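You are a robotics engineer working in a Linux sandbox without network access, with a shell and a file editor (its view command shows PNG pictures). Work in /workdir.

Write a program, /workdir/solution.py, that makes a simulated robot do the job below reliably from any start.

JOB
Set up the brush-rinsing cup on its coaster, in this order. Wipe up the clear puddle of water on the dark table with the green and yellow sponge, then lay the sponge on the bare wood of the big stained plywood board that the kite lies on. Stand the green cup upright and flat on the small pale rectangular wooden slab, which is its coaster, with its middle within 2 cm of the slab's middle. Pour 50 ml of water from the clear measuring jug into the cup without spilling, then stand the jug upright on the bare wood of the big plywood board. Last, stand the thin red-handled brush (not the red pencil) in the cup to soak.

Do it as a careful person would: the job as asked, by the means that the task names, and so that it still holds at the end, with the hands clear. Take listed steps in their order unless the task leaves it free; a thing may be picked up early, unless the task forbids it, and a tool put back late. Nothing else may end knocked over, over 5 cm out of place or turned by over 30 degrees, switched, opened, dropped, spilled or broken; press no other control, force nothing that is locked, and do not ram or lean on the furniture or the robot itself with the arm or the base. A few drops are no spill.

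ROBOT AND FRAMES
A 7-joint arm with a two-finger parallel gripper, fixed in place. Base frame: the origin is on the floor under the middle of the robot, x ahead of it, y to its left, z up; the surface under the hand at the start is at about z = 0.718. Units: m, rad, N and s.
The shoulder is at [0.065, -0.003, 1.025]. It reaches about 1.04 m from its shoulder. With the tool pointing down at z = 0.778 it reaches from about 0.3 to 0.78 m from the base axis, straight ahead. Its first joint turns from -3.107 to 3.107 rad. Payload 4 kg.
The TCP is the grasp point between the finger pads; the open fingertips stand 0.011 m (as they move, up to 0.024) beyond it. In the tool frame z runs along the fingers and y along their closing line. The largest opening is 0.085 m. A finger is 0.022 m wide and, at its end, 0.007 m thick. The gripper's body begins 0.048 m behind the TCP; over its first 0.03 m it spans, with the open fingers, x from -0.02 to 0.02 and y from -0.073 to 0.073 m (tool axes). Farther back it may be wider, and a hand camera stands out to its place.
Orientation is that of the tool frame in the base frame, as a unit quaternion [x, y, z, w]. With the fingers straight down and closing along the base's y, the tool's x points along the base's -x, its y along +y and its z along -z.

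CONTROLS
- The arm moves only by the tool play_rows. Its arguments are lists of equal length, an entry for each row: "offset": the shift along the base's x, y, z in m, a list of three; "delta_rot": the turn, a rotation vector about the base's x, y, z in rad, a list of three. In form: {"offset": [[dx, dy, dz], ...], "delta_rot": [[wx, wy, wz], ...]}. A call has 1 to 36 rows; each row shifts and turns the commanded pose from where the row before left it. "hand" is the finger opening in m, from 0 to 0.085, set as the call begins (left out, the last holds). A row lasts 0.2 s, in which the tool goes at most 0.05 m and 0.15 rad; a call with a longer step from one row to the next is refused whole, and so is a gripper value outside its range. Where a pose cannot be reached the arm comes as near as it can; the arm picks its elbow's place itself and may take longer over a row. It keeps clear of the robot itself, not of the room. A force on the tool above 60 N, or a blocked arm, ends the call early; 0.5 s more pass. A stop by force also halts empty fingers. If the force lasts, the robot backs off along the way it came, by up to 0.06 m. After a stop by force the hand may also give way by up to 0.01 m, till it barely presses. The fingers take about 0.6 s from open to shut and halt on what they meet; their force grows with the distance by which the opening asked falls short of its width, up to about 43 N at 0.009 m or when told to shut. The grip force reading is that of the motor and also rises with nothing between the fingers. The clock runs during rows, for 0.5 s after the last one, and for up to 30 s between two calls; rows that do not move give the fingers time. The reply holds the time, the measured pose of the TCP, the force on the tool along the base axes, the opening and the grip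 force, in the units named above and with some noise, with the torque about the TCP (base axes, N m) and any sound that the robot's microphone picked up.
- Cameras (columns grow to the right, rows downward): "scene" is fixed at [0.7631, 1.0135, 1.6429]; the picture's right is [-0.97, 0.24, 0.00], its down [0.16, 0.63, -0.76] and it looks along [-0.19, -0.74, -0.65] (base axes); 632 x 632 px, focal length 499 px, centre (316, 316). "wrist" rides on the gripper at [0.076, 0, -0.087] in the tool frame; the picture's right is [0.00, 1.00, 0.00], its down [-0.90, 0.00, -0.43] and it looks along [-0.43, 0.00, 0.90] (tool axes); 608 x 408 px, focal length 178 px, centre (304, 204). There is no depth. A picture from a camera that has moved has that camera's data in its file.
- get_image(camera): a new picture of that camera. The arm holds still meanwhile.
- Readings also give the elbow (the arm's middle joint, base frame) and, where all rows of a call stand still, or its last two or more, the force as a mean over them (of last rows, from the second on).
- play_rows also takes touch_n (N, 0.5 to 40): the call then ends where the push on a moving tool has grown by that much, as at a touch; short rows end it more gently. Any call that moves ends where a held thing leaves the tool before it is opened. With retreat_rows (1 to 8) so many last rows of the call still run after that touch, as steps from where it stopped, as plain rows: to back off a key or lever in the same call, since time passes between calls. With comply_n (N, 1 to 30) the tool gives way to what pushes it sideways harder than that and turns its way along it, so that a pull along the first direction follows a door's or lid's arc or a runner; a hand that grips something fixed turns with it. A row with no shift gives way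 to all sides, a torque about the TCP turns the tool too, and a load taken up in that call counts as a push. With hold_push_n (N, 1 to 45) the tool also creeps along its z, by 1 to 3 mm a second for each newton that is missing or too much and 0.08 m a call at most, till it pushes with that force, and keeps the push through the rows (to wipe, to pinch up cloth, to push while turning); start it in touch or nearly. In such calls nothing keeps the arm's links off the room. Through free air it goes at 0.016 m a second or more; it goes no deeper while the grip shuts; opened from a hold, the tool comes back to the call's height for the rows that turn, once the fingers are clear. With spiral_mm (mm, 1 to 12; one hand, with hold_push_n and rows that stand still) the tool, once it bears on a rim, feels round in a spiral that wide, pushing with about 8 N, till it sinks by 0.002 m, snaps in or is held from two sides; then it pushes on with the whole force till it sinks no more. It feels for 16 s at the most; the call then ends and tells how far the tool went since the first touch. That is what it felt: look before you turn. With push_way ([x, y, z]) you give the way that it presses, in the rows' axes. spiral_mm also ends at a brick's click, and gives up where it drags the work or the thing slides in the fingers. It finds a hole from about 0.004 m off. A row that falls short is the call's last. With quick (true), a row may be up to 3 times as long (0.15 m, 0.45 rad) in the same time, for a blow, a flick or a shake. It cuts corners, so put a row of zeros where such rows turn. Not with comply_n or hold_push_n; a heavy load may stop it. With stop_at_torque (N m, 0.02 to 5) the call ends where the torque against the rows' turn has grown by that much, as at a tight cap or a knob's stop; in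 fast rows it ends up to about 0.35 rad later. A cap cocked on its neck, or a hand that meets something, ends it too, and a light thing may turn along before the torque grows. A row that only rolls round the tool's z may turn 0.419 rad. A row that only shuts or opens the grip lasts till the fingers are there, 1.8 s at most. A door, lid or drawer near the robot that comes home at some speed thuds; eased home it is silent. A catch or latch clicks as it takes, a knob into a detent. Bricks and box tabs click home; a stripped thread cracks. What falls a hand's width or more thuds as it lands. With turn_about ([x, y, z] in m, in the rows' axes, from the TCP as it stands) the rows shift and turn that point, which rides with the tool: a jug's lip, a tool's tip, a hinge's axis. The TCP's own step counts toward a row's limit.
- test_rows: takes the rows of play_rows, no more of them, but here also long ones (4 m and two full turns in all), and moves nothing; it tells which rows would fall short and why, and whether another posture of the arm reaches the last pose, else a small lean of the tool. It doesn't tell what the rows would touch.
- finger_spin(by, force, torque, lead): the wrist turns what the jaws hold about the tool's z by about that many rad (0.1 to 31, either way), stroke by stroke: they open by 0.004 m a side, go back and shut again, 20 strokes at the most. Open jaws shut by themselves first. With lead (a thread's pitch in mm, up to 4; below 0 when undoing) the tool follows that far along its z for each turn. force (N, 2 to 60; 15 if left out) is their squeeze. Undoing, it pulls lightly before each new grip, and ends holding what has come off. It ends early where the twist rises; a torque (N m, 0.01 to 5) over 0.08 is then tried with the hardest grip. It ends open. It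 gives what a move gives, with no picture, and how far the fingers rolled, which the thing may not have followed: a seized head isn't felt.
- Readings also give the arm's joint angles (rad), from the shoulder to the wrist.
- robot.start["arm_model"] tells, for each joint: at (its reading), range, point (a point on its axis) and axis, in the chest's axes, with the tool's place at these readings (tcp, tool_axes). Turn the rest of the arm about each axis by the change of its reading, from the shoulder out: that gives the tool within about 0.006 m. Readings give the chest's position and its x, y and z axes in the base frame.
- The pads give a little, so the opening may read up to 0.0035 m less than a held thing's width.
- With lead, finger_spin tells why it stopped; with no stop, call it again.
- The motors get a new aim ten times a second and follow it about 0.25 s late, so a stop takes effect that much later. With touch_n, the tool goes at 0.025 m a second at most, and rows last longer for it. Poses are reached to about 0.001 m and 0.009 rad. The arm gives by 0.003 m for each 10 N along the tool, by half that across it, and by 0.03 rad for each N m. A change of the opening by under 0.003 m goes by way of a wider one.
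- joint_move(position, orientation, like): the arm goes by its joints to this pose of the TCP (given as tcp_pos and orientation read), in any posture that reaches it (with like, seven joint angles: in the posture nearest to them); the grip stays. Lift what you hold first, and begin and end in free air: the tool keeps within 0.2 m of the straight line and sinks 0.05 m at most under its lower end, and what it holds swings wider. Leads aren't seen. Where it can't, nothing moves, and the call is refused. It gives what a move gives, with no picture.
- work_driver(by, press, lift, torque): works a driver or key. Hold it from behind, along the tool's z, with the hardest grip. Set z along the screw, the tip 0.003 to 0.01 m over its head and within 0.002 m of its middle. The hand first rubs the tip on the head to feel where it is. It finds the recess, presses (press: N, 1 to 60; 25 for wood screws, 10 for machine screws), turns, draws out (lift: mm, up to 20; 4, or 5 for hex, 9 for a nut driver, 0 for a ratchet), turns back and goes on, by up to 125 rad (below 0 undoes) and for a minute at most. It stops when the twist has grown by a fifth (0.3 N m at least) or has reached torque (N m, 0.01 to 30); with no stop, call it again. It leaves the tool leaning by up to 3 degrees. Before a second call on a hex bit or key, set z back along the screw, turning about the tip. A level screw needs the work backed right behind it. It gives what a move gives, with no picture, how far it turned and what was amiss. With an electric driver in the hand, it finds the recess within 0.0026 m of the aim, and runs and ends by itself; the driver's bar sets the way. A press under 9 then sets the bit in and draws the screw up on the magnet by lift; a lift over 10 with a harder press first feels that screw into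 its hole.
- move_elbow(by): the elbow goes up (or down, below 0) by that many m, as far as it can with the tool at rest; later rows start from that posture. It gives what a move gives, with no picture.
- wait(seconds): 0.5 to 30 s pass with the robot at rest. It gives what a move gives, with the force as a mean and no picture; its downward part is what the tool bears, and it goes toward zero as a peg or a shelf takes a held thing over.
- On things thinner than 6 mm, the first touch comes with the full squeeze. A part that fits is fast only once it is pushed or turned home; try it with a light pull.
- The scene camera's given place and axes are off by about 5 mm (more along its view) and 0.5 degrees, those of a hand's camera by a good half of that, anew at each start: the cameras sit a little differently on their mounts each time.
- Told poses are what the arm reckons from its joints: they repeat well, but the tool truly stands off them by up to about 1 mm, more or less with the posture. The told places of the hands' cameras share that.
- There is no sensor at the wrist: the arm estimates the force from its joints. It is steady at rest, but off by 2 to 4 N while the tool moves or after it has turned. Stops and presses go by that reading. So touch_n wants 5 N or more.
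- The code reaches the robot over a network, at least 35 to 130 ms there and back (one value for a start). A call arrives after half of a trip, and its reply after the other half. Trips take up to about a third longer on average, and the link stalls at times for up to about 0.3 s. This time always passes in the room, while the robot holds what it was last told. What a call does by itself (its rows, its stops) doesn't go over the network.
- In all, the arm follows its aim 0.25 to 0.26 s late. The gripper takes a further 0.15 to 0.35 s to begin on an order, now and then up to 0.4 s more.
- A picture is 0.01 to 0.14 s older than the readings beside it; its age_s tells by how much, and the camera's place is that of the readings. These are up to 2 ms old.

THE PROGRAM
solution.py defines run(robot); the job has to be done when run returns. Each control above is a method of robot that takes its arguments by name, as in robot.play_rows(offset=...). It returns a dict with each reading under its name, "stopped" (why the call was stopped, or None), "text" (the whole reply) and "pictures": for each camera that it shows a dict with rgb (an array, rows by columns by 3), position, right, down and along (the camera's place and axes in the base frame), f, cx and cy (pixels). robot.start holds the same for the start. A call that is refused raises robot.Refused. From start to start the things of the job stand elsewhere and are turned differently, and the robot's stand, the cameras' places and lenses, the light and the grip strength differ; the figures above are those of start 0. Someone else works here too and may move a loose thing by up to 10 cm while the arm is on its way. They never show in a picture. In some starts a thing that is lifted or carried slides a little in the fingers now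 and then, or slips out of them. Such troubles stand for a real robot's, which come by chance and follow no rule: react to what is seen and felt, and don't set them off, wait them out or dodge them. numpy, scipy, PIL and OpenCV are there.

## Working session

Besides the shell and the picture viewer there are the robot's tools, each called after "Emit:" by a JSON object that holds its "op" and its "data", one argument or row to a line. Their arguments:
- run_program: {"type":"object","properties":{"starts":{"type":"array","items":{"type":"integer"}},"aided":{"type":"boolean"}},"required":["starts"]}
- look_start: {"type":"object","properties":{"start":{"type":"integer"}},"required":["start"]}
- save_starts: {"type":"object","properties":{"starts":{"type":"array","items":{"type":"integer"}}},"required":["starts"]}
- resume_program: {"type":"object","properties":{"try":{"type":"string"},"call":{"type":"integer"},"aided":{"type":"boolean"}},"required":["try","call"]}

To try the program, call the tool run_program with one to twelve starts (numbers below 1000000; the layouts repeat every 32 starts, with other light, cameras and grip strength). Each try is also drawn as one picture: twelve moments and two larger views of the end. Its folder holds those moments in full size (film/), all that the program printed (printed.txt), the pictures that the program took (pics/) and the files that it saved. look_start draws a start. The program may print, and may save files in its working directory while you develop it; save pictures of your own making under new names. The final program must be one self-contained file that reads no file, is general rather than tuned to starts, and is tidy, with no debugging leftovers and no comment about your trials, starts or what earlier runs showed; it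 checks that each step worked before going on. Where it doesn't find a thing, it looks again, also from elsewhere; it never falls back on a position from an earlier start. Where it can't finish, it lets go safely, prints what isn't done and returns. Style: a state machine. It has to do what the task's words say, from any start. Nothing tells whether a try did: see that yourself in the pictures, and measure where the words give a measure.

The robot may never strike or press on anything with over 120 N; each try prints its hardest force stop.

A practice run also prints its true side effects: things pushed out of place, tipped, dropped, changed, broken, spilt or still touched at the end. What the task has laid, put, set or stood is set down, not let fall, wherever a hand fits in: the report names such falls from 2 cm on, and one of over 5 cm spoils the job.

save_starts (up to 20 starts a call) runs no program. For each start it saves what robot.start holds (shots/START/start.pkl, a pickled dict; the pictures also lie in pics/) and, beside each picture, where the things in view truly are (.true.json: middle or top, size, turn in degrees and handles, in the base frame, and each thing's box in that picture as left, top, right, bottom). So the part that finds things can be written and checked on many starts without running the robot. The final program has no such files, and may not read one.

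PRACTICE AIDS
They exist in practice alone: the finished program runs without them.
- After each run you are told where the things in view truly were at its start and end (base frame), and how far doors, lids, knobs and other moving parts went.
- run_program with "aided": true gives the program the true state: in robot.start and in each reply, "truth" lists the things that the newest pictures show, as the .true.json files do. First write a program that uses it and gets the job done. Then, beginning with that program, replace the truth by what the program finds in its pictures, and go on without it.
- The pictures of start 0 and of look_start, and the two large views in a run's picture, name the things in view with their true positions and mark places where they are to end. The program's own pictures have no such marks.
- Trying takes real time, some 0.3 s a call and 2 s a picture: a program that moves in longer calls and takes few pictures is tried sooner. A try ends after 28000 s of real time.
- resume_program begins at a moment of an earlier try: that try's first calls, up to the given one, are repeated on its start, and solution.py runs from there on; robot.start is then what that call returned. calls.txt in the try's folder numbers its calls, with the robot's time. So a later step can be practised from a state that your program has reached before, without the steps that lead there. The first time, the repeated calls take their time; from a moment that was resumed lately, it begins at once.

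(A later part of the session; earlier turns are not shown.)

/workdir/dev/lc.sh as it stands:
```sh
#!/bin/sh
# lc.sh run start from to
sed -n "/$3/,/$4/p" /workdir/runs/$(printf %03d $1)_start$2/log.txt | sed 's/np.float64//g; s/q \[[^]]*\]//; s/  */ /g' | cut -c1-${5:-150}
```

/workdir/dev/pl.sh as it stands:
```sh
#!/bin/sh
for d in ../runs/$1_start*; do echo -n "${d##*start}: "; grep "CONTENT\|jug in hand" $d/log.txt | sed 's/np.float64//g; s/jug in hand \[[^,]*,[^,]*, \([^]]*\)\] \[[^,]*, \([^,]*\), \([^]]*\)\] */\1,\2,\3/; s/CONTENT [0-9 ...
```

Emit:
{"op": "run_program", "data": {
  "starts": [53,54,55,56,57,58,59,60,61,62,63,64]
}}

```text
start 53: the program ran to its end; ended at 340 s after 180 calls; force stops 0; side effects: none; picture: runs/027_start53/film.png
truly, at the start (base frame, m): sponge middle [0.407, 0.008, 0.734]; plywood work board top [0.91, 0.07, 0.72], turned -90.0 degrees; rinse cup middle [0.319, 0.482, 0.761], turned -93.0 degrees; dye sample board middle [0.35, 0.3, 0.722], turned -90.0 degrees; measuring jug middle [0.527, 0.517, 0.79], turned 129.0 degrees; glue brush middle [0.344, 0.137, 0.721], turned -22.0 degrees; paper offcut middle [0.552, 0.03, 0.719], its own corners [[0.532, 0.043, 0.723], [0.535, 0.006, 0.719], [0.567, -0.005, 0.718], [0.568, 0.055, 0.718]], 100% lying open; paper offcut middle [0.522, -0.003, 0.719], its own corners [[0.5, 0.027, 0.718], [0.469, 0.005, 0.718], [0.558, -0.036, 0.718], [0.555, -0.003, 0.718]], 100% lying open; paper offcut middle [0.49, -0.037, 0.72], its own corners [[0.468, 0.002, 0.718], [0.478, -0.05, 0.722], [0.507, -0.08, 0.718], [0.499, 0.024, 0.718]], 100% lying open; paper scrap middle [0.713, 0.183, 0.721], its own corners [[0.7, 0.188, 0.72], [0.715, 0.17, 0.72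], [0.724, 0.176, 0.72], [0.712, 0.197, 0.72]], 100% lying open; paper offcut middle [0.547, -0.064, 0.72], its own corners [[0.542, -0.039, 0.718], [0.533, -0.08, 0.718], [0.558, -0.073, 0.72], [0.559, -0.053, 0.718]], 100% lying open; paper offcut middle [0.523, -0.085, 0.72], its own corners [[0.502, -0.077, 0.719], [0.507, -0.087, 0.719], [0.545, -0.099, 0.718], [0.531, -0.078, 0.718]], 100% lying open; paper offcut middle [0.485, -0.108, 0.72], its own corners [[0.449, -0.094, 0.718], [0.46, -0.12, 0.718], [0.494, -0.123, 0.721], [0.518, -0.095, 0.718]], 100% lying open; glue jar middle [0.818, 0.246, 0.766], turned -58.0 degrees
truly, at the end (base frame, m): sponge middle [0.7, 0.111, 0.736]; plywood work board top [0.91, 0.07, 0.72], turned -90.0 degrees; rinse cup middle [0.35, 0.304, 0.77], turned -93.0 degrees; dye sample board middle [0.35, 0.3, 0.722], turned -90.0 degrees; measuring jug middle [0.684, 0.286, 0.792], turned -136.0 degrees; glue brush middle [0.342, 0.327, 0.802], turned -73.0 degrees; paper offcut middle [0.552, 0.03, 0.719], its own corners [[0.532, 0.043, 0.723], [0.535, 0.006, 0.719], [0.567, -0.005, 0.718], [0.568, 0.055, 0.718]], 100% lying open; paper scrap middle [0.713, 0.183, 0.721], its own corners [[0.7, 0.188, 0.72], [0.715, 0.17, 0.72], [0.724, 0.176, 0.72], [0.712, 0.197, 0.72]], 100% lying open; paper offcut middle [0.522, -0.003, 0.719], its own corners [[0.5, 0.027, 0.718], [0.469, 0.005, 0.718], [0.558, -0.036, 0.718], [0.555, -0.003, 0.718]], 100% lying open; paper offcut middle [0.547, -0.064, 0.72], its own corners [[0.542, -0.039, 0.718], [0.533, -0.08, 0.718], [0.558, -0.073, 0.72], [0.559, -0.053, 0.718]], 100% lying open; paper offcut middle [0.49, -0.037, 0.72], its own corners [[0.468, 0.002, 0.718], [0.478, -0.05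, 0.722], [0.507, -0.08, 0.718], [0.499, 0.024, 0.718]], 100% lying open; paper offcut middle [0.523, -0.085, 0.72], its own corners [[0.502, -0.077, 0.719], [0.507, -0.087, 0.719], [0.545, -0.099, 0.718], [0.531, -0.078, 0.718]], 100% lying open; glue jar middle [0.818, 0.246, 0.766], turned -58.0 degrees; paper offcut middle [0.485, -0.108, 0.72], its own corners [[0.449, -0.094, 0.718], [0.46, -0.12, 0.718], [0.494, -0.123, 0.721], [0.518, -0.095, 0.718]], 100% lying open; line spool middle [0.505, -0.178, 0.738], turned -70.0 degrees; small open bag middle [0.505, -0.178, 0.734]
Poured 46 ml.
The job is done.

start 54: the program ran to its end; ended at 320 s after 163 calls; force stops 0; side effects: none; picture: runs/027_start54/film.png
truly, at the start (base frame, m): sponge middle [0.362, -0.147, 0.734]; plywood work board top [0.91, -0.08, 0.72], turned -90.0 degrees; rinse cup middle [0.32, 0.35, 0.761], turned -90.0 degrees; dye sample board middle [0.35, 0.15, 0.722], turned -90.0 degrees; measuring jug middle [0.55, 0.341, 0.79], turned -19.0 degrees; glue brush middle [0.378, 0.034, 0.721], turned 166.0 degrees
truly, at the end (base frame, m): sponge middle [0.698, -0.045, 0.736]; plywood work board top [0.91, -0.08, 0.72], turned -90.0 degrees; rinse cup middle [0.351, 0.15, 0.77], turned -91.0 degrees; dye sample board middle [0.35, 0.15, 0.722], turned -90.0 degrees; measuring jug middle [0.69, 0.133, 0.792], turned -134.0 degrees; glue brush middle [0.368, 0.133, 0.802], turned 132.0 degrees; paper offcut middle [0.552, -0.12, 0.719], its own corners [[0.532, -0.107, 0.723], [0.535, -0.144, 0.719], [0.567, -0.155, 0.718], [0.568, -0.095, 0.718]], 100% lying open; paper scrap middle [0.713, 0.033, 0.721], its own corners [[0.7, 0.038, 0.72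], [0.715, 0.02, 0.72], [0.724, 0.026, 0.72], [0.712, 0.047, 0.72]], 100% lying open; paper offcut middle [0.522, -0.153, 0.719], its own corners [[0.5, -0.123, 0.718], [0.469, -0.145, 0.718], [0.558, -0.186, 0.718], [0.555, -0.153, 0.718]], 100% lying open; paper offcut middle [0.547, -0.214, 0.72], its own corners [[0.542, -0.189, 0.718], [0.533, -0.23, 0.718], [0.558, -0.223, 0.72], [0.559, -0.203, 0.718]], 100% lying open; paper offcut middle [0.49, -0.187, 0.72], its own corners [[0.468, -0.148, 0.718], [0.478, -0.2, 0.722], [0.507, -0.23, 0.718], [0.499, -0.126, 0.718]], 100% lying open; glue jar middle [0.818, 0.096, 0.766], turned -58.0 degrees; paper offcut middle [0.523, -0.235, 0.72], its own corners [[0.502, -0.227, 0.719], [0.507, -0.237, 0.719], [0.545, -0.249, 0.718], [0.531, -0.228, 0.718]], 100% lying open; paper offcut middle [0.485, -0.258, 0.72], its own corners [[0.449, -0.244, 0.718], [0.46, -0.27, 0.718], [0.494, -0.273, 0.721], [0.518, -0.245, 0.718]], 100% lying open; line spool middle [0.505, -0.328, 0.738], turned -70.0 degrees; small open bag middle [0.505, -0.328, 0.734]
Poured 49 ml.
The job is done.

start 55: the program ran to its end; ended at 318 s after 169 calls; force stops 0; side effects: none; picture: runs/027_start55/film.png
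truly, at the start (base frame, m): sponge middle [0.247, -0.137, 0.734]; plywood work board top [0.91, -0.13, 0.72], turned -90.0 degrees; rinse cup middle [0.328, 0.292, 0.761], turned -87.0 degrees; dye sample board middle [0.35, 0.1, 0.722], turned -90.0 degrees; measuring jug middle [0.52, 0.415, 0.79], turned 176.0 degrees; glue brush middle [0.528, 0.046, 0.721], turned -105.0 degrees
truly, at the end (base frame, m): sponge middle [0.7, -0.091, 0.736]; plywood work board top [0.91, -0.13, 0.72], turned -90.0 degrees; rinse cup middle [0.351, 0.1, 0.77], turned -87.0 degrees; dye sample board middle [0.35, 0.1, 0.722], turned -90.0 degrees; measuring jug middle [0.684, 0.103, 0.792], turned 171.0 degrees; glue brush middle [0.351, 0.124, 0.802], turned -82.0 degrees; paper offcut middle [0.552, -0.17, 0.719], its own corners [[0.532, -0.157, 0.723], [0.535, -0.194, 0.719], [0.567, -0.205, 0.718], [0.568, -0.145, 0.718]], 100% lying open; paper scrap middle [0.713, -0.017, 0.721], its own corners [[0.7, -0.012, 0.72], [0.715, -0.03, 0.72], [0.724, -0.024, 0.72], [0.712, -0.003, 0.72]], 100% lying open; paper offcut middle [0.522, -0.203, 0.719], its own corners [[0.5, -0.173, 0.718], [0.469, -0.195, 0.718], [0.558, -0.236, 0.718], [0.555, -0.203, 0.718]], 100% lying open; paper offcut middle [0.547, -0.264, 0.72], its own corners [[0.542, -0.239, 0.718], [0.533, -0.28, 0.718], [0.558, -0.273, 0.72], [0.559, -0.253, 0.718]], 100% lying open; paper offcut middle [0.49, -0.237, 0.72], its own corners [[0.468, -0.198, 0.718], [0.478, -0.25, 0.722], [0.507, -0.28, 0.718], [0.499, -0.176, 0.718]], 100% lying open; glue jar middle [0.818, 0.046, 0.766], turned -58.0 degrees; paper offcut middle [0.523, -0.285, 0.72], its own corners [[0.502, -0.277, 0.719], [0.507, -0.287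, 0.719], [0.545, -0.299, 0.718], [0.531, -0.278, 0.718]], 100% lying open; paper offcut middle [0.485, -0.308, 0.72], its own corners [[0.449, -0.294, 0.718], [0.46, -0.32, 0.718], [0.494, -0.323, 0.721], [0.518, -0.295, 0.718]], 100% lying open; glue jar cap middle [0.903, 0.027, 0.727], turned -90.0 degrees; line spool middle [0.505, -0.378, 0.738], turned -70.0 degrees
Poured 48 ml.
The job is done.

start 56: the program ran to its end; ended at 337 s after 176 calls; force stops 0; side effects: none; picture: runs/027_start56/film.png
truly, at the start (base frame, m): sponge middle [0.249, -0.198, 0.734]; plywood work board top [0.91, -0.13, 0.72], turned -90.0 degrees; rinse cup middle [0.32, 0.3, 0.761], turned -90.0 degrees; dye sample board middle [0.35, 0.1, 0.722], turned -90.0 degrees; measuring jug middle [0.487, 0.352, 0.79], turned 37.0 degrees; glue brush middle [0.409, -0.083, 0.721], turned -155.0 degrees; paper offcut middle [0.49, -0.237, 0.72], its own corners [[0.468, -0.198, 0.718], [0.478, -0.25, 0.722], [0.507, -0.28, 0.718], [0.499, -0.176, 0.718]], 100% lying open; paper offcut middle [0.485, -0.308, 0.72], its own corners [[0.449, -0.294, 0.718], [0.46, -0.32, 0.718], [0.494, -0.323, 0.721], [0.518, -0.295, 0.718]], 100% lying open; paper offcut middle [0.522, -0.203, 0.719], its own corners [[0.5, -0.173, 0.718], [0.469, -0.196, 0.718], [0.558, -0.236, 0.718], [0.555, -0.203, 0.718]], 100% lying open; paper offcut middle [0.523, -0.285, 0.72], its own corners [[0.502, -0.277, 0.719], [0.507, -0.287, 0.719], [0.545, -0.3, 0.718], [0.531, -0.278, 0.718]], 100% lying open; line spool middle [0.505, -0.378, 0.738], turned -70.0 degrees; paper offcut middle [0.547, -0.264, 0.72], its own corners [[0.542, -0.239, 0.718], [0.533, -0.28, 0.718],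 [0.558, -0.273, 0.72], [0.559, -0.253, 0.718]], 100% lying open; small open bag middle [0.505, -0.378, 0.734]; paper offcut middle [0.552, -0.17, 0.719], its own corners [[0.532, -0.157, 0.723], [0.535, -0.194, 0.719], [0.567, -0.205, 0.718], [0.568, -0.146, 0.718]], 100% lying open
truly, at the end (base frame, m): sponge middle [0.7, -0.093, 0.736]; plywood work board top [0.91, -0.13, 0.72], turned -90.0 degrees; rinse cup middle [0.351, 0.1, 0.77], turned -90.0 degrees; dye sample board middle [0.35, 0.1, 0.722], turned -90.0 degrees; measuring jug middle [0.692, 0.095, 0.792], turned -134.0 degrees; glue brush middle [0.349, 0.124, 0.802], turned -84.0 degrees; paper offcut middle [0.552, -0.17, 0.719], its own corners [[0.532, -0.157, 0.723], [0.535, -0.194, 0.719], [0.567, -0.205, 0.718], [0.568, -0.146, 0.718]], 100% lying open; paper scrap middle [0.713, -0.017, 0.721], its own corners [[0.7, -0.013, 0.72], [0.715, -0.03, 0.72], [0.724, -0.024, 0.72], [0.712, -0.003, 0.72]], 100% lying open; paper offcut middle [0.522, -0.203, 0.719], its own corners [[0.5, -0.173, 0.718], [0.469, -0.196, 0.718], [0.558, -0.236, 0.718], [0.555, -0.203, 0.718]], 100% lying open; paper offcut middle [0.547, -0.264, 0.72], its own corners [[0.542, -0.239, 0.718], [0.533, -0.28, 0.718], [0.558, -0.273, 0.72], [0.559, -0.253, 0.718]], 100% lying open; paper offcut middle [0.49, -0.237, 0.72], its own corners [[0.468, -0.198, 0.718], [0.478, -0.25, 0.722], [0.507, -0.28, 0.718], [0.499, -0.176, 0.718]], 100% lying open; glue jar middle [0.818, 0.046, 0.766], turned -58.0 degrees; paper offcut middle [0.523, -0.285, 0.72], its own corners [[0.502, -0.277, 0.719], [0.507, -0.287, 0.719], [0.545, -0.3, 0.718], [0.531, -0.278, 0.718]], 100% lying open; paper offcut middle [0.485, -0.308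, 0.72], its own corners [[0.449, -0.294, 0.718], [0.46, -0.32, 0.718], [0.494, -0.323, 0.721], [0.518, -0.295, 0.718]], 100% lying open; line spool middle [0.505, -0.378, 0.738], turned -70.0 degrees; glue jar cap middle [0.903, 0.027, 0.727], turned -90.0 degrees
Poured 52 ml.
The job is done.

start 57: the program ran to its end; ended at 395 s after 197 calls; force stops 0; side effects: none; picture: runs/027_start57/film.png
truly, at the start (base frame, m): sponge middle [0.307, -0.07, 0.734]; plywood work board top [0.91, 0.07, 0.72], turned -90.0 degrees; rinse cup middle [0.314, 0.481, 0.761], turned 160.0 degrees; dye sample board middle [0.35, 0.3, 0.722], turned -90.0 degrees; measuring jug middle [0.396, 0.618, 0.79], turned 177.0 degrees; glue brush middle [0.412, 0.143, 0.721], turned -43.0 degrees
truly, at the end (base frame, m): sponge middle [0.699, 0.106, 0.736]; plywood work board top [0.91, 0.07, 0.72], turned -90.0 degrees; rinse cup middle [0.351, 0.3, 0.77], turned 160.0 degrees; dye sample board middle [0.35, 0.3, 0.722], turned -90.0 degrees; measuring jug middle [0.691, 0.275, 0.792], turned -121.0 degrees; glue brush middle [0.346, 0.324, 0.802], turned -81.0 degrees; paper offcut middle [0.552, 0.03, 0.719], its own corners [[0.532, 0.043, 0.723], [0.535, 0.006, 0.719], [0.567, -0.005, 0.718], [0.568, 0.054, 0.718]], 100% lying open; paper offcut middle [0.522, -0.003, 0.719], its own corners [[0.5, 0.027, 0.718], [0.469, 0.004, 0.718], [0.558, -0.036, 0.718], [0.555, -0.003, 0.718]], 100% lying open; paper scrap middle [0.713, 0.183, 0.721], its own corners [[0.7, 0.187, 0.72], [0.715, 0.17, 0.72], [0.724, 0.176, 0.72], [0.712, 0.197, 0.72]], 100% lying open; paper offcut middle [0.547, -0.064, 0.72], its own corners [[0.542, -0.039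, 0.718], [0.533, -0.08, 0.718], [0.558, -0.073, 0.72], [0.559, -0.053, 0.718]], 100% lying open; paper offcut middle [0.49, -0.037, 0.72], its own corners [[0.468, 0.002, 0.718], [0.478, -0.05, 0.722], [0.507, -0.08, 0.718], [0.499, 0.024, 0.718]], 100% lying open; paper offcut middle [0.523, -0.085, 0.72], its own corners [[0.502, -0.077, 0.719], [0.507, -0.087, 0.719], [0.545, -0.1, 0.718], [0.531, -0.078, 0.718]], 100% lying open; glue jar middle [0.818, 0.246, 0.766], turned -58.0 degrees; paper offcut middle [0.485, -0.108, 0.72], its own corners [[0.449, -0.094, 0.718], [0.46, -0.12, 0.718], [0.494, -0.123, 0.721], [0.518, -0.095, 0.718]], 100% lying open; line spool middle [0.505, -0.178, 0.738], turned -70.0 degrees; small open bag middle [0.505, -0.178, 0.734]
Poured 48 ml.
Could not take the brush: the brush is no longer before the fingers
The brush is no longer where it was.
The job is done.

start 58: the program ran to its end; ended at 415 s after 198 calls; force stops 0; side effects: none; picture: runs/027_start58/film.png
truly, at the start (base frame, m): sponge middle [0.301, 0.024, 0.734]; plywood work board top [0.91, 0.07, 0.72], turned -90.0 degrees; rinse cup middle [0.306, 0.487, 0.761], turned 152.0 degrees; dye sample board middle [0.34, 0.298, 0.722], turned -158.0 degrees; measuring jug middle [0.471, 0.519, 0.79], turned -170.0 degrees; glue brush middle [0.525, 0.273, 0.721], turned 95.0 degrees
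truly, at the end (base frame, m): sponge middle [0.695, 0.107, 0.736]; plywood work board top [0.91, 0.07, 0.72], turned -90.0 degrees; rinse cup middle [0.34, 0.298, 0.77], turned 152.0 degrees; dye sample board middle [0.34, 0.298, 0.722], turned -158.0 degrees; measuring jug middle [0.676, 0.286, 0.792], turned -163.0 degrees; glue brush middle [0.345, 0.274, 0.802], turned 99.0 degrees; paper offcut middle [0.552, 0.03, 0.719], its own corners [[0.532, 0.043, 0.723], [0.535, 0.006, 0.719], [0.567, -0.005, 0.718], [0.568, 0.054, 0.718]], 100% lying open; paper offcut middle [0.522, -0.003, 0.719], its own corners [[0.5, 0.027, 0.718], [0.469, 0.004, 0.718], [0.558, -0.036, 0.718], [0.555, -0.003, 0.718]], 100% lying open; paper scrap middle [0.713, 0.183, 0.721], its own corners [[0.7, 0.187, 0.72], [0.715, 0.17, 0.72], [0.724, 0.176, 0.72], [0.712, 0.197, 0.72]], 100% lying open; paper offcut middle [0.547, -0.064, 0.72], its own corners [[0.542, -0.039, 0.718], [0.533, -0.08, 0.718], [0.558, -0.073, 0.72], [0.559, -0.053, 0.718]], 100% lying open; paper offcut middle [0.49, -0.037, 0.72], its own corners [[0.468, 0.002, 0.718], [0.478, -0.05, 0.722], [0.507, -0.08, 0.718], [0.499, 0.024, 0.718]], 100% lying open; paper offcut middle [0.523, -0.085, 0.72], its own corners [[0.502, -0.077, 0.719], [0.507, -0.087, 0.719], [0.545, -0.1, 0.718], [0.531, -0.078, 0.718]], 100% lying open; glue jar middle [0.818, 0.246, 0.766], turned -58.0 degrees; paper offcut middle [0.485, -0.108, 0.72], its own corners [[0.449, -0.094, 0.718], [0.46, -0.12, 0.718], [0.494, -0.123, 0.721], [0.518, -0.095, 0.718]], 100% lying open; line spool middle [0.505, -0.178, 0.738], turned -70.0 degrees; small open bag middle [0.505, -0.178, 0.734]
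Poured 49 ml.
The job is done.

start 59: the program ran to its end; ended at 306 s after 162 calls; force stops 0; side effects: none; picture: runs/027_start59/film.png
truly, at the start (base frame, m): sponge middle [0.351, -0.118, 0.734]; plywood work board top [0.91, -0.03, 0.72], turned -90.0 degrees; rinse cup middle [0.31, 0.399, 0.761], turned -111.0 degrees; dye sample board middle [0.35, 0.2, 0.722], turned -90.0 degrees; measuring jug middle [0.539, 0.423, 0.79], turned -43.0 degrees; glue brush middle [0.468, 0.059, 0.721], turned -37.0 degrees; paper offcut middle [0.49, -0.137, 0.72], its own corners [[0.468, -0.098, 0.718], [0.478, -0.15, 0.722], [0.507, -0.18, 0.718], [0.499, -0.076, 0.718]], 100% lying open; paper offcut middle [0.485, -0.208, 0.72], its own corners [[0.449, -0.194, 0.718], [0.46, -0.22, 0.718], [0.494, -0.223, 0.721], [0.518, -0.195, 0.718]], 100% lying open; line spool middle [0.505, -0.278, 0.738], turned -70.0 degrees; small open bag middle [0.505, -0.278, 0.734]; paper offcut middle [0.523, -0.185, 0.72], its own corners [[0.502, -0.177, 0.719], [0.507, -0.187, 0.719], [0.545, -0.199, 0.718], [0.531, -0.178, 0.718]], 100% lying open; paper offcut middle [0.522, -0.103, 0.719], its own corners [[0.5, -0.073, 0.718], [0.469, -0.095, 0.718], [0.558, -0.136, 0.718], [0.555, -0.103, 0.718]], 100% lying open; paper offcut middle [0.547, -0.164, 0.72], its own corners [[0.542, -0.139, 0.718], [0.533, -0.18, 0.718], [0.558, -0.173, 0.72], [0.559, -0.153, 0.718]], 100% lying open; paper offcut middle [0.552, -0.07, 0.719], its own corners [[0.532, -0.057, 0.723], [0.535, -0.094, 0.719], [0.567, -0.105, 0.718], [0.568, -0.045, 0.718]], 100% lying open
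truly, at the end (base frame, m): sponge middle [0.699, 0.009, 0.736]; plywood work board top [0.91, -0.03, 0.72], turned -90.0 degrees; rinse cup middle [0.349, 0.2, 0.77], turned -112.0 degrees; dye sample board middle [0.35, 0.2, 0.722], turned -90.0 degrees; measuring jug middle [0.67, 0.174, 0.792], turned -128.0 degrees; glue brush middle [0.329, 0.213, 0.802], turned -38.0 degrees; paper offcut middle [0.552, -0.07, 0.719], its own corners [[0.532, -0.057, 0.723], [0.535, -0.094, 0.719], [0.567, -0.105, 0.718], [0.568, -0.045, 0.718]], 100% lying open; paper scrap middle [0.713, 0.083, 0.721], its own corners [[0.7, 0.088, 0.72], [0.715, 0.07, 0.72], [0.724, 0.076, 0.72], [0.712, 0.097, 0.72]], 100% lying open; paper offcut middle [0.522, -0.103, 0.719], its own corners [[0.5, -0.073, 0.718], [0.469, -0.095, 0.718], [0.558, -0.136, 0.718], [0.555, -0.103, 0.718]], 100% lying open; paper offcut middle [0.547, -0.164, 0.72], its own corners [[0.542, -0.139, 0.718], [0.533, -0.18, 0.718], [0.558, -0.173, 0.72], [0.559, -0.153, 0.718]], 100% lying open; paper offcut middle [0.49, -0.137, 0.72], its own corners [[0.468, -0.098, 0.718], [0.478, -0.15, 0.722], [0.507, -0.18, 0.718], [0.499, -0.076, 0.718]], 100% lying open; paper offcut middle [0.523, -0.185, 0.72], its own corners [[0.502, -0.177, 0.719], [0.507, -0.187, 0.719], [0.545, -0.199, 0.718], [0.531, -0.178, 0.718]], 100% lying open; glue jar middle [0.818, 0.146, 0.766], turned -58.0 degrees; paper offcut middle [0.485, -0.208, 0.72], its own corners [[0.449, -0.194, 0.718], [0.46, -0.22, 0.718], [0.494, -0.223, 0.721], [0.518, -0.195, 0.718]], 100% lying open; line spool middle [0.505, -0.278, 0.738], turned -70.0 degrees; small open bag middle [0.505, -0.278, 0.734]
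Poured 48 ml.
The job is done.

start 60: the program ran to its end; ended at 475 s after 236 calls; force stops 0; side effects: none; picture: runs/027_start60/film.png
truly, at the start (base frame, m): sponge middle [0.288, 0.02, 0.734]; plywood work board top [0.91, 0.02, 0.72], turned -90.0 degrees; rinse cup middle [0.337, 0.458, 0.761], turned -142.0 degrees; dye sample board middle [0.35, 0.25, 0.722], turned -90.0 degrees; measuring jug middle [0.527, 0.301, 0.79], turned 90.0 degrees; glue brush middle [0.447, 0.061, 0.721], turned -50.0 degrees; paper scrap middle [0.713, 0.133, 0.721], its own corners [[0.7, 0.137, 0.72], [0.715, 0.12, 0.72], [0.724, 0.126, 0.72], [0.712, 0.147, 0.72]], 100% lying open; paper offcut middle [0.552, -0.02, 0.719], its own corners [[0.532, -0.007, 0.723], [0.535, -0.044, 0.719], [0.567, -0.055, 0.718], [0.568, 0.004, 0.718]], 100% lying open; glue jar middle [0.818, 0.196, 0.766], turned -58.0 degrees
truly, at the end (base frame, m): sponge middle [0.704, 0.058, 0.736]; plywood work board top [0.91, 0.02, 0.72], turned -90.0 degrees; rinse cup middle [0.35, 0.253, 0.77], turned -143.0 degrees; dye sample board middle [0.35, 0.25, 0.722], turned -90.0 degrees; measuring jug middle [0.678, 0.251, 0.792], turned 166.0 degrees; glue brush middle [0.335, 0.271, 0.802], turned -51.0 degrees; paper offcut middle [0.552, -0.02, 0.719], its own corners [[0.532, -0.007, 0.723], [0.535, -0.044, 0.719], [0.567, -0.055, 0.718], [0.568, 0.004, 0.718]], 100% lying open; paper scrap middle [0.713, 0.133, 0.721], its own corners [[0.7, 0.137, 0.72], [0.715, 0.12, 0.72], [0.724, 0.126, 0.72], [0.712, 0.147, 0.72]], 100% lying open; paper offcut middle [0.522, -0.053, 0.719], its own corners [[0.5, -0.023, 0.718], [0.469, -0.046, 0.718], [0.558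, -0.086, 0.718], [0.555, -0.053, 0.718]], 100% lying open; paper offcut middle [0.547, -0.114, 0.72], its own corners [[0.542, -0.089, 0.718], [0.533, -0.13, 0.718], [0.558, -0.123, 0.72], [0.559, -0.103, 0.718]], 100% lying open; paper offcut middle [0.49, -0.087, 0.72], its own corners [[0.468, -0.048, 0.718], [0.478, -0.1, 0.722], [0.507, -0.13, 0.718], [0.499, -0.026, 0.718]], 100% lying open; paper offcut middle [0.523, -0.135, 0.72], its own corners [[0.502, -0.127, 0.719], [0.507, -0.137, 0.719], [0.545, -0.15, 0.718], [0.531, -0.128, 0.718]], 100% lying open; glue jar middle [0.818, 0.196, 0.766], turned -58.0 degrees; paper offcut middle [0.485, -0.158, 0.72], its own corners [[0.449, -0.144, 0.718], [0.46, -0.17, 0.718], [0.494, -0.173, 0.721], [0.518, -0.145, 0.718]], 100% lying open; line spool middle [0.505, -0.228, 0.738], turned -70.0 degrees; small open bag middle [0.505, -0.228, 0.734]
Could not pour 50 ml into the cup: the jug has slid too far in the fingers
Poured 53 ml.
The job is done.

start 61: the program ran to its end; ended at 381 s after 196 calls; force stops 0; side effects: none; picture: runs/027_start61/film.png
truly, at the start (base frame, m): sponge middle [0.379, -0.07, 0.734]; plywood work board top [0.91, 0.02, 0.72], turned -90.0 degrees; rinse cup middle [0.32, 0.45, 0.761], turned -90.0 degrees; dye sample board middle [0.35, 0.25, 0.722], turned -90.0 degrees; measuring jug middle [0.467, 0.399, 0.79], turned -3.0 degrees; glue brush middle [0.524, 0.121, 0.721], turned -137.0 degrees
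truly, at the end (base frame, m): sponge middle [0.7, 0.056, 0.736]; plywood work board top [0.91, 0.02, 0.72], turned -90.0 degrees; rinse cup middle [0.349, 0.248, 0.77], turned -95.0 degrees; dye sample board middle [0.35, 0.25, 0.722], turned -90.0 degrees; measuring jug middle [0.679, 0.228, 0.792], turned -124.0 degrees; glue brush middle [0.344, 0.272, 0.802], turned -80.0 degrees; paper offcut middle [0.552, -0.02, 0.719], its own corners [[0.532, -0.007, 0.723], [0.535, -0.044, 0.719], [0.567, -0.055, 0.718], [0.568, 0.005, 0.718]], 100% lying open; paper scrap middle [0.713, 0.133, 0.721], its own corners [[0.7, 0.138, 0.72], [0.715, 0.12, 0.72], [0.724, 0.126, 0.72], [0.712, 0.147, 0.72]], 100% lying open; paper offcut middle [0.522, -0.053, 0.719], its own corners [[0.5, -0.023, 0.718], [0.469, -0.045, 0.718], [0.558, -0.086, 0.718], [0.555, -0.053, 0.718]], 100% lying open; paper offcut middle [0.547, -0.114, 0.72], its own corners [[0.542, -0.089, 0.718], [0.533, -0.13, 0.718], [0.558, -0.123, 0.72], [0.559, -0.103, 0.718]], 100% lying open; paper offcut middle [0.49, -0.087, 0.72], its own corners [[0.468, -0.048, 0.718], [0.478, -0.1, 0.722], [0.507, -0.13, 0.718], [0.499, -0.026, 0.718]], 100% lying open; paper offcut middle [0.523, -0.135, 0.72], its own corners [[0.502, -0.127, 0.719], [0.507, -0.137, 0.719], [0.545, -0.149, 0.718], [0.531, -0.128, 0.718]], 100% lying open; glue jar middle [0.818, 0.196, 0.766], turned -58.0 degrees; paper offcut middle [0.485, -0.158, 0.72], its own corners [[0.449, -0.144, 0.718], [0.46, -0.17, 0.718], [0.494, -0.173, 0.721], [0.518, -0.145, 0.718]], 100% lying open; line spool middle [0.505, -0.228, 0.738], turned -70.0 degrees; small open bag middle [0.505, -0.228, 0.734]
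Could not pour 50 ml into the cup: the arm fell short of its aim: stopped in row 14: the held thing left the tool; the commanded pose is now the measured one
The jug has left the fingers.
Poured 48 ml.
The job is done.

start 62: the program ran to its end; ended at 340 s after 169 calls; force stops 0; side effects: none; picture: runs/027_start62/film.png
truly, at the start (base frame, m): sponge middle [0.321, 0.006, 0.734]; plywood work board top [0.91, 0.07, 0.72], turned -90.0 degrees; rinse cup middle [0.32, 0.5, 0.761], turned -90.0 degrees; dye sample board middle [0.35, 0.3, 0.722], turned -90.0 degrees; measuring jug middle [0.545, 0.465, 0.79], turned 101.0 degrees; glue brush middle [0.462, 0.11, 0.721], turned 9.0 degrees
truly, at the end (base frame, m): sponge middle [0.7, 0.106, 0.736]; plywood work board top [0.91, 0.07, 0.72], turned -90.0 degrees; rinse cup middle [0.35, 0.301, 0.77], turned -91.0 degrees; dye sample board middle [0.35, 0.3, 0.722], turned -90.0 degrees; measuring jug middle [0.688, 0.276, 0.792], turned -124.0 degrees; glue brush middle [0.33, 0.313, 0.802], turned -31.0 degrees; paper offcut middle [0.552, 0.03, 0.719], its own corners [[0.532, 0.043, 0.723], [0.535, 0.006, 0.719], [0.567, -0.005, 0.718], [0.568, 0.054, 0.718]], 100% lying open; paper offcut middle [0.522, -0.003, 0.719], its own corners [[0.5, 0.027, 0.718], [0.469, 0.004, 0.718], [0.558, -0.036, 0.718], [0.555, -0.003, 0.718]], 100% lying open; paper scrap middle [0.713, 0.183, 0.721], its own corners [[0.7, 0.187, 0.72], [0.715, 0.17, 0.72], [0.724, 0.176, 0.72], [0.712, 0.197, 0.72]], 100% lying open; paper offcut middle [0.547, -0.064, 0.72], its own corners [[0.542, -0.039, 0.718], [0.533, -0.08, 0.718], [0.558, -0.073, 0.72], [0.559, -0.053, 0.718]], 100%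 lying open; paper offcut middle [0.49, -0.037, 0.72], its own corners [[0.468, 0.002, 0.718], [0.478, -0.05, 0.722], [0.507, -0.08, 0.718], [0.499, 0.024, 0.718]], 100% lying open; paper offcut middle [0.523, -0.085, 0.72], its own corners [[0.502, -0.077, 0.719], [0.507, -0.087, 0.719], [0.545, -0.1, 0.718], [0.531, -0.078, 0.718]], 100% lying open; glue jar middle [0.818, 0.246, 0.766], turned -58.0 degrees; paper offcut middle [0.485, -0.108, 0.72], its own corners [[0.449, -0.094, 0.718], [0.46, -0.12, 0.718], [0.494, -0.123, 0.721], [0.518, -0.095, 0.718]], 100% lying open; line spool middle [0.505, -0.178, 0.738], turned -70.0 degrees; small open bag middle [0.505, -0.178, 0.734]
Poured 46 ml.
The job is done.

start 63: the program ran to its end; ended at 344 s after 174 calls; force stops 0; side effects: none; picture: runs/027_start63/film.png
truly, at the start (base frame, m): sponge middle [0.268, -0.171, 0.734]; plywood work board top [0.91, -0.13, 0.72], turned -90.0 degrees; rinse cup middle [0.319, 0.283, 0.761], turned 7.0 degrees; dye sample board middle [0.35, 0.1, 0.722], turned -90.0 degrees; measuring jug middle [0.505, 0.318, 0.79], turned -167.0 degrees; glue brush middle [0.474, -0.074, 0.721], turned 88.0 degrees; paper offcut middle [0.552, -0.17, 0.719], its own corners [[0.532, -0.157, 0.723], [0.535, -0.194, 0.719], [0.567, -0.205, 0.718], [0.568, -0.145, 0.718]], 100% lying open; paper offcut middle [0.522, -0.203, 0.719], its own corners [[0.5, -0.173, 0.718], [0.469, -0.195, 0.718], [0.558, -0.236, 0.718], [0.555, -0.203, 0.718]], 100% lying open; paper offcut middle [0.49, -0.237, 0.72], its own corners [[0.468, -0.198, 0.718], [0.478, -0.25, 0.722], [0.507, -0.28, 0.718], [0.499, -0.176, 0.718]], 100% lying open; paper offcut middle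 [0.547, -0.264, 0.72], its own corners [[0.542, -0.239, 0.718], [0.533, -0.28, 0.718], [0.558, -0.273, 0.72], [0.559, -0.253, 0.718]], 100% lying open; paper offcut middle [0.523, -0.285, 0.72], its own corners [[0.502, -0.277, 0.719], [0.507, -0.287, 0.719], [0.545, -0.299, 0.718], [0.531, -0.278, 0.718]], 100% lying open; paper offcut middle [0.485, -0.308, 0.72], its own corners [[0.449, -0.294, 0.718], [0.46, -0.32, 0.718], [0.494, -0.323, 0.721], [0.518, -0.295, 0.718]], 100% lying open; paper scrap middle [0.713, -0.017, 0.721], its own corners [[0.7, -0.012, 0.72], [0.715, -0.03, 0.72], [0.724, -0.024, 0.72], [0.712, -0.003, 0.72]], 100% lying open
truly, at the end (base frame, m): sponge middle [0.699, -0.095, 0.736]; plywood work board top [0.91, -0.13, 0.72], turned -90.0 degrees; rinse cup middle [0.35, 0.1, 0.77], turned 8.0 degrees; dye sample board middle [0.35, 0.1, 0.722], turned -90.0 degrees; measuring jug middle [0.687, 0.098, 0.792], turned 163.0 degrees; glue brush middle [0.351, 0.076, 0.802], turned 92.0 degrees; paper offcut middle [0.552, -0.17, 0.719], its own corners [[0.532, -0.157, 0.723], [0.535, -0.194, 0.719], [0.567, -0.205, 0.718], [0.568, -0.145, 0.718]], 100% lying open; paper scrap middle [0.713, -0.017, 0.721], its own corners [[0.7, -0.012, 0.72], [0.715, -0.03, 0.72], [0.724, -0.024, 0.72], [0.712, -0.003, 0.72]], 100% lying open; paper offcut middle [0.522, -0.203, 0.719], its own corners [[0.5, -0.173, 0.718], [0.469, -0.195, 0.718], [0.558, -0.236, 0.718], [0.555, -0.203, 0.718]], 100% lying open; paper offcut middle [0.547, -0.264, 0.72], its own corners [[0.542, -0.239, 0.718], [0.533, -0.28, 0.718], [0.558, -0.273, 0.72], [0.559, -0.253, 0.718]], 100% lying open; paper offcut middle [0.49, -0.237, 0.72], its own corners [[0.468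, -0.198, 0.718], [0.478, -0.25, 0.722], [0.507, -0.28, 0.718], [0.499, -0.176, 0.718]], 100% lying open; glue jar middle [0.818, 0.046, 0.766], turned -58.0 degrees; paper offcut middle [0.523, -0.285, 0.72], its own corners [[0.502, -0.277, 0.719], [0.507, -0.287, 0.719], [0.545, -0.299, 0.718], [0.531, -0.278, 0.718]], 100% lying open; paper offcut middle [0.485, -0.308, 0.72], its own corners [[0.449, -0.294, 0.718], [0.46, -0.32, 0.718], [0.494, -0.323, 0.721], [0.518, -0.295, 0.718]], 100% lying open; line spool middle [0.505, -0.378, 0.738], turned -70.0 degrees; glue jar cap middle [0.903, 0.027, 0.727], turned -90.0 degrees
Poured 50 ml.
The job is done.

start 64: the program ran to its end; ended at 392 s after 191 calls; force stops 0; side effects: none; picture: runs/027_start64/film.png
truly, at the start (base frame, m): sponge middle [0.413, -0.025, 0.734]; plywood work board top [0.91, 0.02, 0.72], turned -90.0 degrees; rinse cup middle [0.312, 0.442, 0.761], turned -170.0 degrees; dye sample board middle [0.35, 0.25, 0.722], turned -90.0 degrees; measuring jug middle [0.563, 0.39, 0.79], turned 20.0 degrees; glue brush middle [0.377, 0.115, 0.721], turned -158.0 degrees; paper offcut middle [0.49, -0.087, 0.72], its own corners [[0.468, -0.048, 0.718], [0.478, -0.1, 0.722], [0.507, -0.13, 0.718], [0.499, -0.026, 0.718]], 100% lying open; paper offcut middle [0.522, -0.053, 0.719], its own corners [[0.5, -0.023, 0.718], [0.469, -0.046, 0.718], [0.558, -0.086, 0.718], [0.555, -0.053, 0.718]], 100% lying open; paper offcut middle [0.552, -0.02, 0.719], its own corners [[0.532, -0.007, 0.723], [0.535, -0.044, 0.719], [0.567, -0.055, 0.718], [0.568, 0.004, 0.718]], 100% lying open; paper offcut middle [0.547, -0.114, 0.72], its own corners [[0.542, -0.089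, 0.718], [0.533, -0.13, 0.718], [0.558, -0.123, 0.72], [0.559, -0.103, 0.718]], 100% lying open; paper offcut middle [0.523, -0.135, 0.72], its own corners [[0.502, -0.127, 0.719], [0.507, -0.137, 0.719], [0.545, -0.15, 0.718], [0.531, -0.128, 0.718]], 100% lying open; paper offcut middle [0.485, -0.158, 0.72], its own corners [[0.449, -0.144, 0.718], [0.46, -0.17, 0.718], [0.494, -0.173, 0.721], [0.518, -0.145, 0.718]], 100% lying open; line spool middle [0.505, -0.228, 0.738], turned -70.0 degrees; small open bag middle [0.505, -0.228, 0.734]
truly, at the end (base frame, m): sponge middle [0.7, 0.058, 0.736]; plywood work board top [0.91, 0.02, 0.72], turned -90.0 degrees; rinse cup middle [0.35, 0.251, 0.77], turned -170.0 degrees; dye sample board middle [0.35, 0.25, 0.722], turned -90.0 degrees; measuring jug middle [0.669, 0.263, 0.792], turned 170.0 degrees; glue brush middle [0.374, 0.245, 0.802], turned 160.0 degrees; paper offcut middle [0.552, -0.02, 0.719], its own corners [[0.532, -0.007, 0.723], [0.535, -0.044, 0.719], [0.567, -0.055, 0.718], [0.568, 0.004, 0.718]], 100% lying open; paper scrap middle [0.713, 0.133, 0.721], its own corners [[0.7, 0.137, 0.72], [0.715, 0.12, 0.72], [0.724, 0.126, 0.72], [0.712, 0.147, 0.72]], 100% lying open; paper offcut middle [0.522, -0.053, 0.719], its own corners [[0.5, -0.023, 0.718], [0.469, -0.046, 0.718], [0.558, -0.086, 0.718], [0.555, -0.053, 0.718]], 100% lying open; paper offcut middle [0.547, -0.114, 0.72], its own corners [[0.542, -0.089, 0.718], [0.533, -0.13, 0.718], [0.558, -0.123, 0.72], [0.559, -0.103, 0.718]], 100% lying open; paper offcut middle [0.49, -0.087, 0.72], its own corners [[0.468, -0.048, 0.718], [0.478, -0.1, 0.722], [0.507, -0.13, 0.718], [0.499, -0.026, 0.718]], 100% lying open; paper offcut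 middle [0.523, -0.135, 0.72], its own corners [[0.502, -0.127, 0.719], [0.507, -0.137, 0.719], [0.545, -0.15, 0.718], [0.531, -0.128, 0.718]], 100% lying open; glue jar middle [0.818, 0.196, 0.766], turned -58.0 degrees; paper offcut middle [0.485, -0.158, 0.72], its own corners [[0.449, -0.144, 0.718], [0.46, -0.17, 0.718], [0.494, -0.173, 0.721], [0.518, -0.145, 0.718]], 100% lying open; line spool middle [0.505, -0.228, 0.738], turned -70.0 degrees; small open bag middle [0.505, -0.228, 0.734]
Poured 65 ml.
The jug is no longer where it was.
The job is done.
```

```bash
cd /workdir/dev; sh pl.sh 027; ./lc.sh 27 64 "== POUR" "== TAKE_BRUSH" 130 | grep -v "^slab\|^cup off\|pic \|^brush\|^sponge" | tail -62
```

```text
53: 0,0,0 0,0,0 2,0,0 [0.0@None] 2,0,0 [24.6@69.8] 4,2,0S [43.6@70.67] 6,2,0 [46.1@70.75] 14,0,0S 
54: 0,0,0 0,0,0 0,0,0 [0.0@None] 0,0,0 [19.0@69.8] 0,0,0 [37.2@71.28] 0,0,0 [49.2@72.16] 0,0,0 
55: 0,0,0 0,0,0 0,0,0 [0.0@None] 0,0,0 [21.2@69.8] 2,0,0 [35.2@71.23] 2,0,0 [48.1@71.99] 0,-2,1.5S 
56: 0,0,0 0,0,-1.5 0,0,-1.5 [0.0@None] 0,0,-1.5 [25.2@69.8] 0,0,-1.5 [39.3@71.28] 0,0,0 [51.7@71.89] 0,0,0 
57: 2,0,0 0,0,0 0,0,0 [0.0@None] 0,0,0 [21.2@69.8] 0,0,0 [36.3@71.28] 0,0,0 [48.5@72.06] 0,0,0 
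58: 0,0,-1.5 0,0,-1.5 0,-2,-1.5 [0.0@None] 0,0,-1.5 [15.1@69.8] 0,0,-1.5 [27.4@71.28] 0,4,-1.5S [44.1@72.16] 0,6,-1.5 [44.3@71.58] 0,6,-1.5 [44.0@72.17] 0,6,0 [43.9@73.13] 0,8,0S [48.7@73.44] 2,4,-1.5S 
59: 2,0,1.5 2,0,1.5 2,0,1.5 [0.0@None] 2,0,1.5 [19.7@69.8] 2,0,1.5 [36.3@71.21] 2,2,1.5S [48.4@71.56] 2,0,1.5 
60: 0,0,-1.5 0,-2,0 0,-2,0 [0.0@None] 0,0,0 [14.1@69.8] 10,4,0S [14.0@70.68] 16,4,-1.5S [21.5@69.98] 16,2,0S [36.4@70.86] 22,4,-1.5S [35.8@71.27] 22,4,-1.5 22,4,-1.5 0,0,0 0,0,0 0,0,0 [36.1@69.27] 0,0,0 [36.4@70.75] 0,0,0 [45.4@72.18] 0,0,0 [52.6@72.52] 8,2,3S 
61: 2,0,-1.5 2,0,0 0,0,0 2,0,0 [0.0@None] 2,0,0 [21.8@69.8] 2,2,0 [37.3@71.28] 2,2,0 [48.2@71.92] 2,0,0 
62: 0,0,0 0,0,0 0,0,0 [0.0@None] 0,0,0 [21.4@69.8] 0,0,0 [35.3@71.28] 2,2,-1.5 [35.7@72.23] 0,2,0 [46.4@73.38] 0,2,0 
63: 0,-2,1.5S 2,-2,1.5 2,-2,1.5 [0.0@None] 2,0,0S [14.1@69.2] 2,0,0 [31.5@70.5] 2,0,0 [45.6@71.79] 2,0,0 [50.2@71.94] 6,0,3S 
64: 0,0,-1.5 0,0,-1.5 0,0,-1.5 [0.0@None] 2,2,-1.5S [11.8@69.2] 2,4,-1.5 [19.6@70.53] 0,4,0 [19.8@72.01] 0,6,1.5S [34.6@72.53] 0,6,1.5 [44.7@72.17] 4,2,0S [64.9@71.97] 12,4,3S 
jug in hand [-0.0, 0.0, 0.0] [-0.0, 4.0, -0.0] 
cup ((0.83), [0.3507, 0.2529, 0.727], (0.0), True) ((0.83), [0.3507, 0.2529, 0.727], (0.0), True)
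level [[0.9178, 0.0282], [0.9221, 0.0282], [0.9978, 0.0282]]
CONTENT 80.9 poured 19.8 after 72.01
 . 121 241.1 [0.3797, 0.3453, 0.9359] F [3.2, 2.0, -7.5] g 0.0036 19.8 
cup unmoved 0.73 0.24 0.7
 . 123 246.9 [0.3796, 0.3167, 0.9372] F [3.7, 0.5, -8.0] g 0.0036 19.5 
 . 124 250.4 [0.3797, 0.3167, 0.9373] F [3.6, 0.4, -8.7] g 0.0036 19.5 wait 
 . 125 253.9 [0.3791, 0.3442, 0.9372] F [3.6, 1.2, -8.0] g 0.0036 19.3 
 . 126 255.5 [0.3792, 0.3441, 0.9372] F [3.6, 1.6, -7.9] g 0.0036 19.6 wait 
 . 127 259.6 [0.3796, 0.4122, 0.9678] F [1.8, 1.1, -5.1] g 0.0036 19.7 
 . 128 261.1 [0.3794, 0.4122, 0.9681] F [1.5, 0.5, -5.4] g 0.0036 19.4 wait 
best of [0.83]
jug in hand [0.0, -0.0, -0.0] [-0.0, 6.0, 1.5] SHIFTED
cup ((0.82), [0.3503, 0.2528, 0.727], (0.0), True) ((0.83), [0.3503, 0.2528, 0.727], (0.0), True)
level [[0.8745, 0.0325], [0.9546, 0.0325], [0.9653, 0.0325]]
CONTENT 95.7 poured 34.6 after 72.53
 . 130 266.1 [0.3795, 0.3465, 0.9359] F [3.6, 0.2, -7.2] g 0.0036 19.4 
cup unmoved 0.63 0.21 0.9
 . 132 271.7 [0.3792, 0.3203, 0.9358] F [4.1, 0.7, -8.6] g 0.0036 18.9 
 . 133 275.3 [0.3793, 0.3203, 0.9359] F [3.7, 1.3, -9.3] g 0.0036 19.9 wait 
 . 134 278.6 [0.3791, 0.3455, 0.9356] F [3.2, 0.3, -8.5] g 0.0036 19.0 
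 . 135 280.1 [0.3788, 0.3458, 0.9356] F [3.8, 1.7, -7.0] g 0.0036 19.0 wait 
 . 136 284.3 [0.3787, 0.4128, 0.9667] F [3.1, 0.8, -5.7] g 0.0036 19.7 
 . 137 285.8 [0.3788, 0.4126, 0.9667] F [2.3, 1.0, -5.1] g 0.0036 20.3 wait 
best of [0.85]
jug in hand [0.0, -0.0, 0.0] [-0.0, 6.0, 1.5] 
cup ((0.81), [0.3508, 0.2527, 0.727], (0.0), True) ((0.82), [0.3508, 0.2527, 0.727], (0.0), True)
level [[0.1245, 0.0613], [0.9257, 0.0354], [0.9943, 0.0354]]
CONTENT 105.8 poured 44.7 after 72.17
 . 139 290.6 [0.3798, 0.3458, 0.9353] F [3.0, 1.7, -7.0] g 0.0036 19.6 
cup unmoved 0.79 0.21 0.7
 . 141 296.2 [0.3797, 0.3199, 0.9366] F [4.0, 0.7, -8.5] g 0.0032 19.1 
 . 142 299.7 [0.3797, 0.3199, 0.9366] F [4.4, 1.7, -8.9] g 0.0032 19.1 wait 
 . 143 303.1 [0.3795, 0.3463, 0.9356] F [3.3, 0.3, -7.7] g 0.0032 18.9 
 . 144 304.6 [0.3794, 0.3462, 0.9355] F [3.1, 0.5, -8.0] g 0.0032 19.3 wait 
 . 145 308.7 [0.3788, 0.4122, 0.9669] F [2.4, 1.4, -5.5] g 0.0032 18.5 
 . 146 310.3 [0.3788, 0.412, 0.9668] F [2.1, 1.5, -4.9] g 0.0032 18.8 wait 
best of [1.15]
jug in hand [0.0, 0.0, 4.0] [0.0, 2.0, -0.0] SHIFTED
cup ((0.8), [0.3503, 0.2524, 0.727], (0.0), True) ((0.8), [0.3503, 0.2524, 0.727], (0.0), True)
level [[0.8313, 0.0412], [0.877, 0.0412], [0.9024, 0.0411]]
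CONTENT 126.1 poured 64.9 after 71.97
PRINT Poured 65 ml.
 . 148 314.3 [0.3799, 0.441, 0.9137] F [1.2, 1.5, -3.4] g 0.0032 19.0 
== STAND_JUG 314.3
easiest 0.13
 . 149 322.3 [0.6514, 0.2868, 0.8772] F [1.2, 2.0, -3.0] g 0.0032 19.1 
best of [0.81]
jug in hand [-0.0, -0.0, 12.0] [-0.0, 4.0, 3.0] SHIFTED
 . 151 324.3 [0.6545, 0.29, 0.8846] F [1.3, 1.7, -3.3] g 0.0032 19.0 
 . 152 327.8 [0.6547, 0.2904, 0.8436] F [-0.6, -1.6, -1.3] g 0.0032 18.5 {'touch_n': 6} {'stopped in row 15': "toucht"}
touch -0.0065
 . 153 328.5 [0.6546, 0.2904, 0.8437] F [-0.7, -1.9, -1.9] g 0.0032 18.4 
 . 154 329.6 [0.6546, 0.2907, 0.8443] F [0.4, -1.8, 1.3] g 0.0349 0.2 {'hand': 0.035} 
 . 155 332.0 [0.6548, 0.2974, 0.919] F [0.2, 0.1, -0.9] g 0.0349 0.0 
 . 156 333.9 [0.6107, 0.2155, 0.9979] F [-0.2, 0.1, 1.1] g 0.0349 0.1 
jug ((0.88), [0.6842, 0.2629, 0.718], (-9.9), True) ((0.31), [0.6929, 0.2493, 0.718], (-14.7), False)
PRINT The jug is no longer where it was.
best of [1.0]
jug ((0.89), [0.6841, 0.2629, 0.718], (-9.9), True) ((0.89), [0.6841, 0.2629, 0.718], (-9.8), True)
== TAKE_BRUSH 333.9
```

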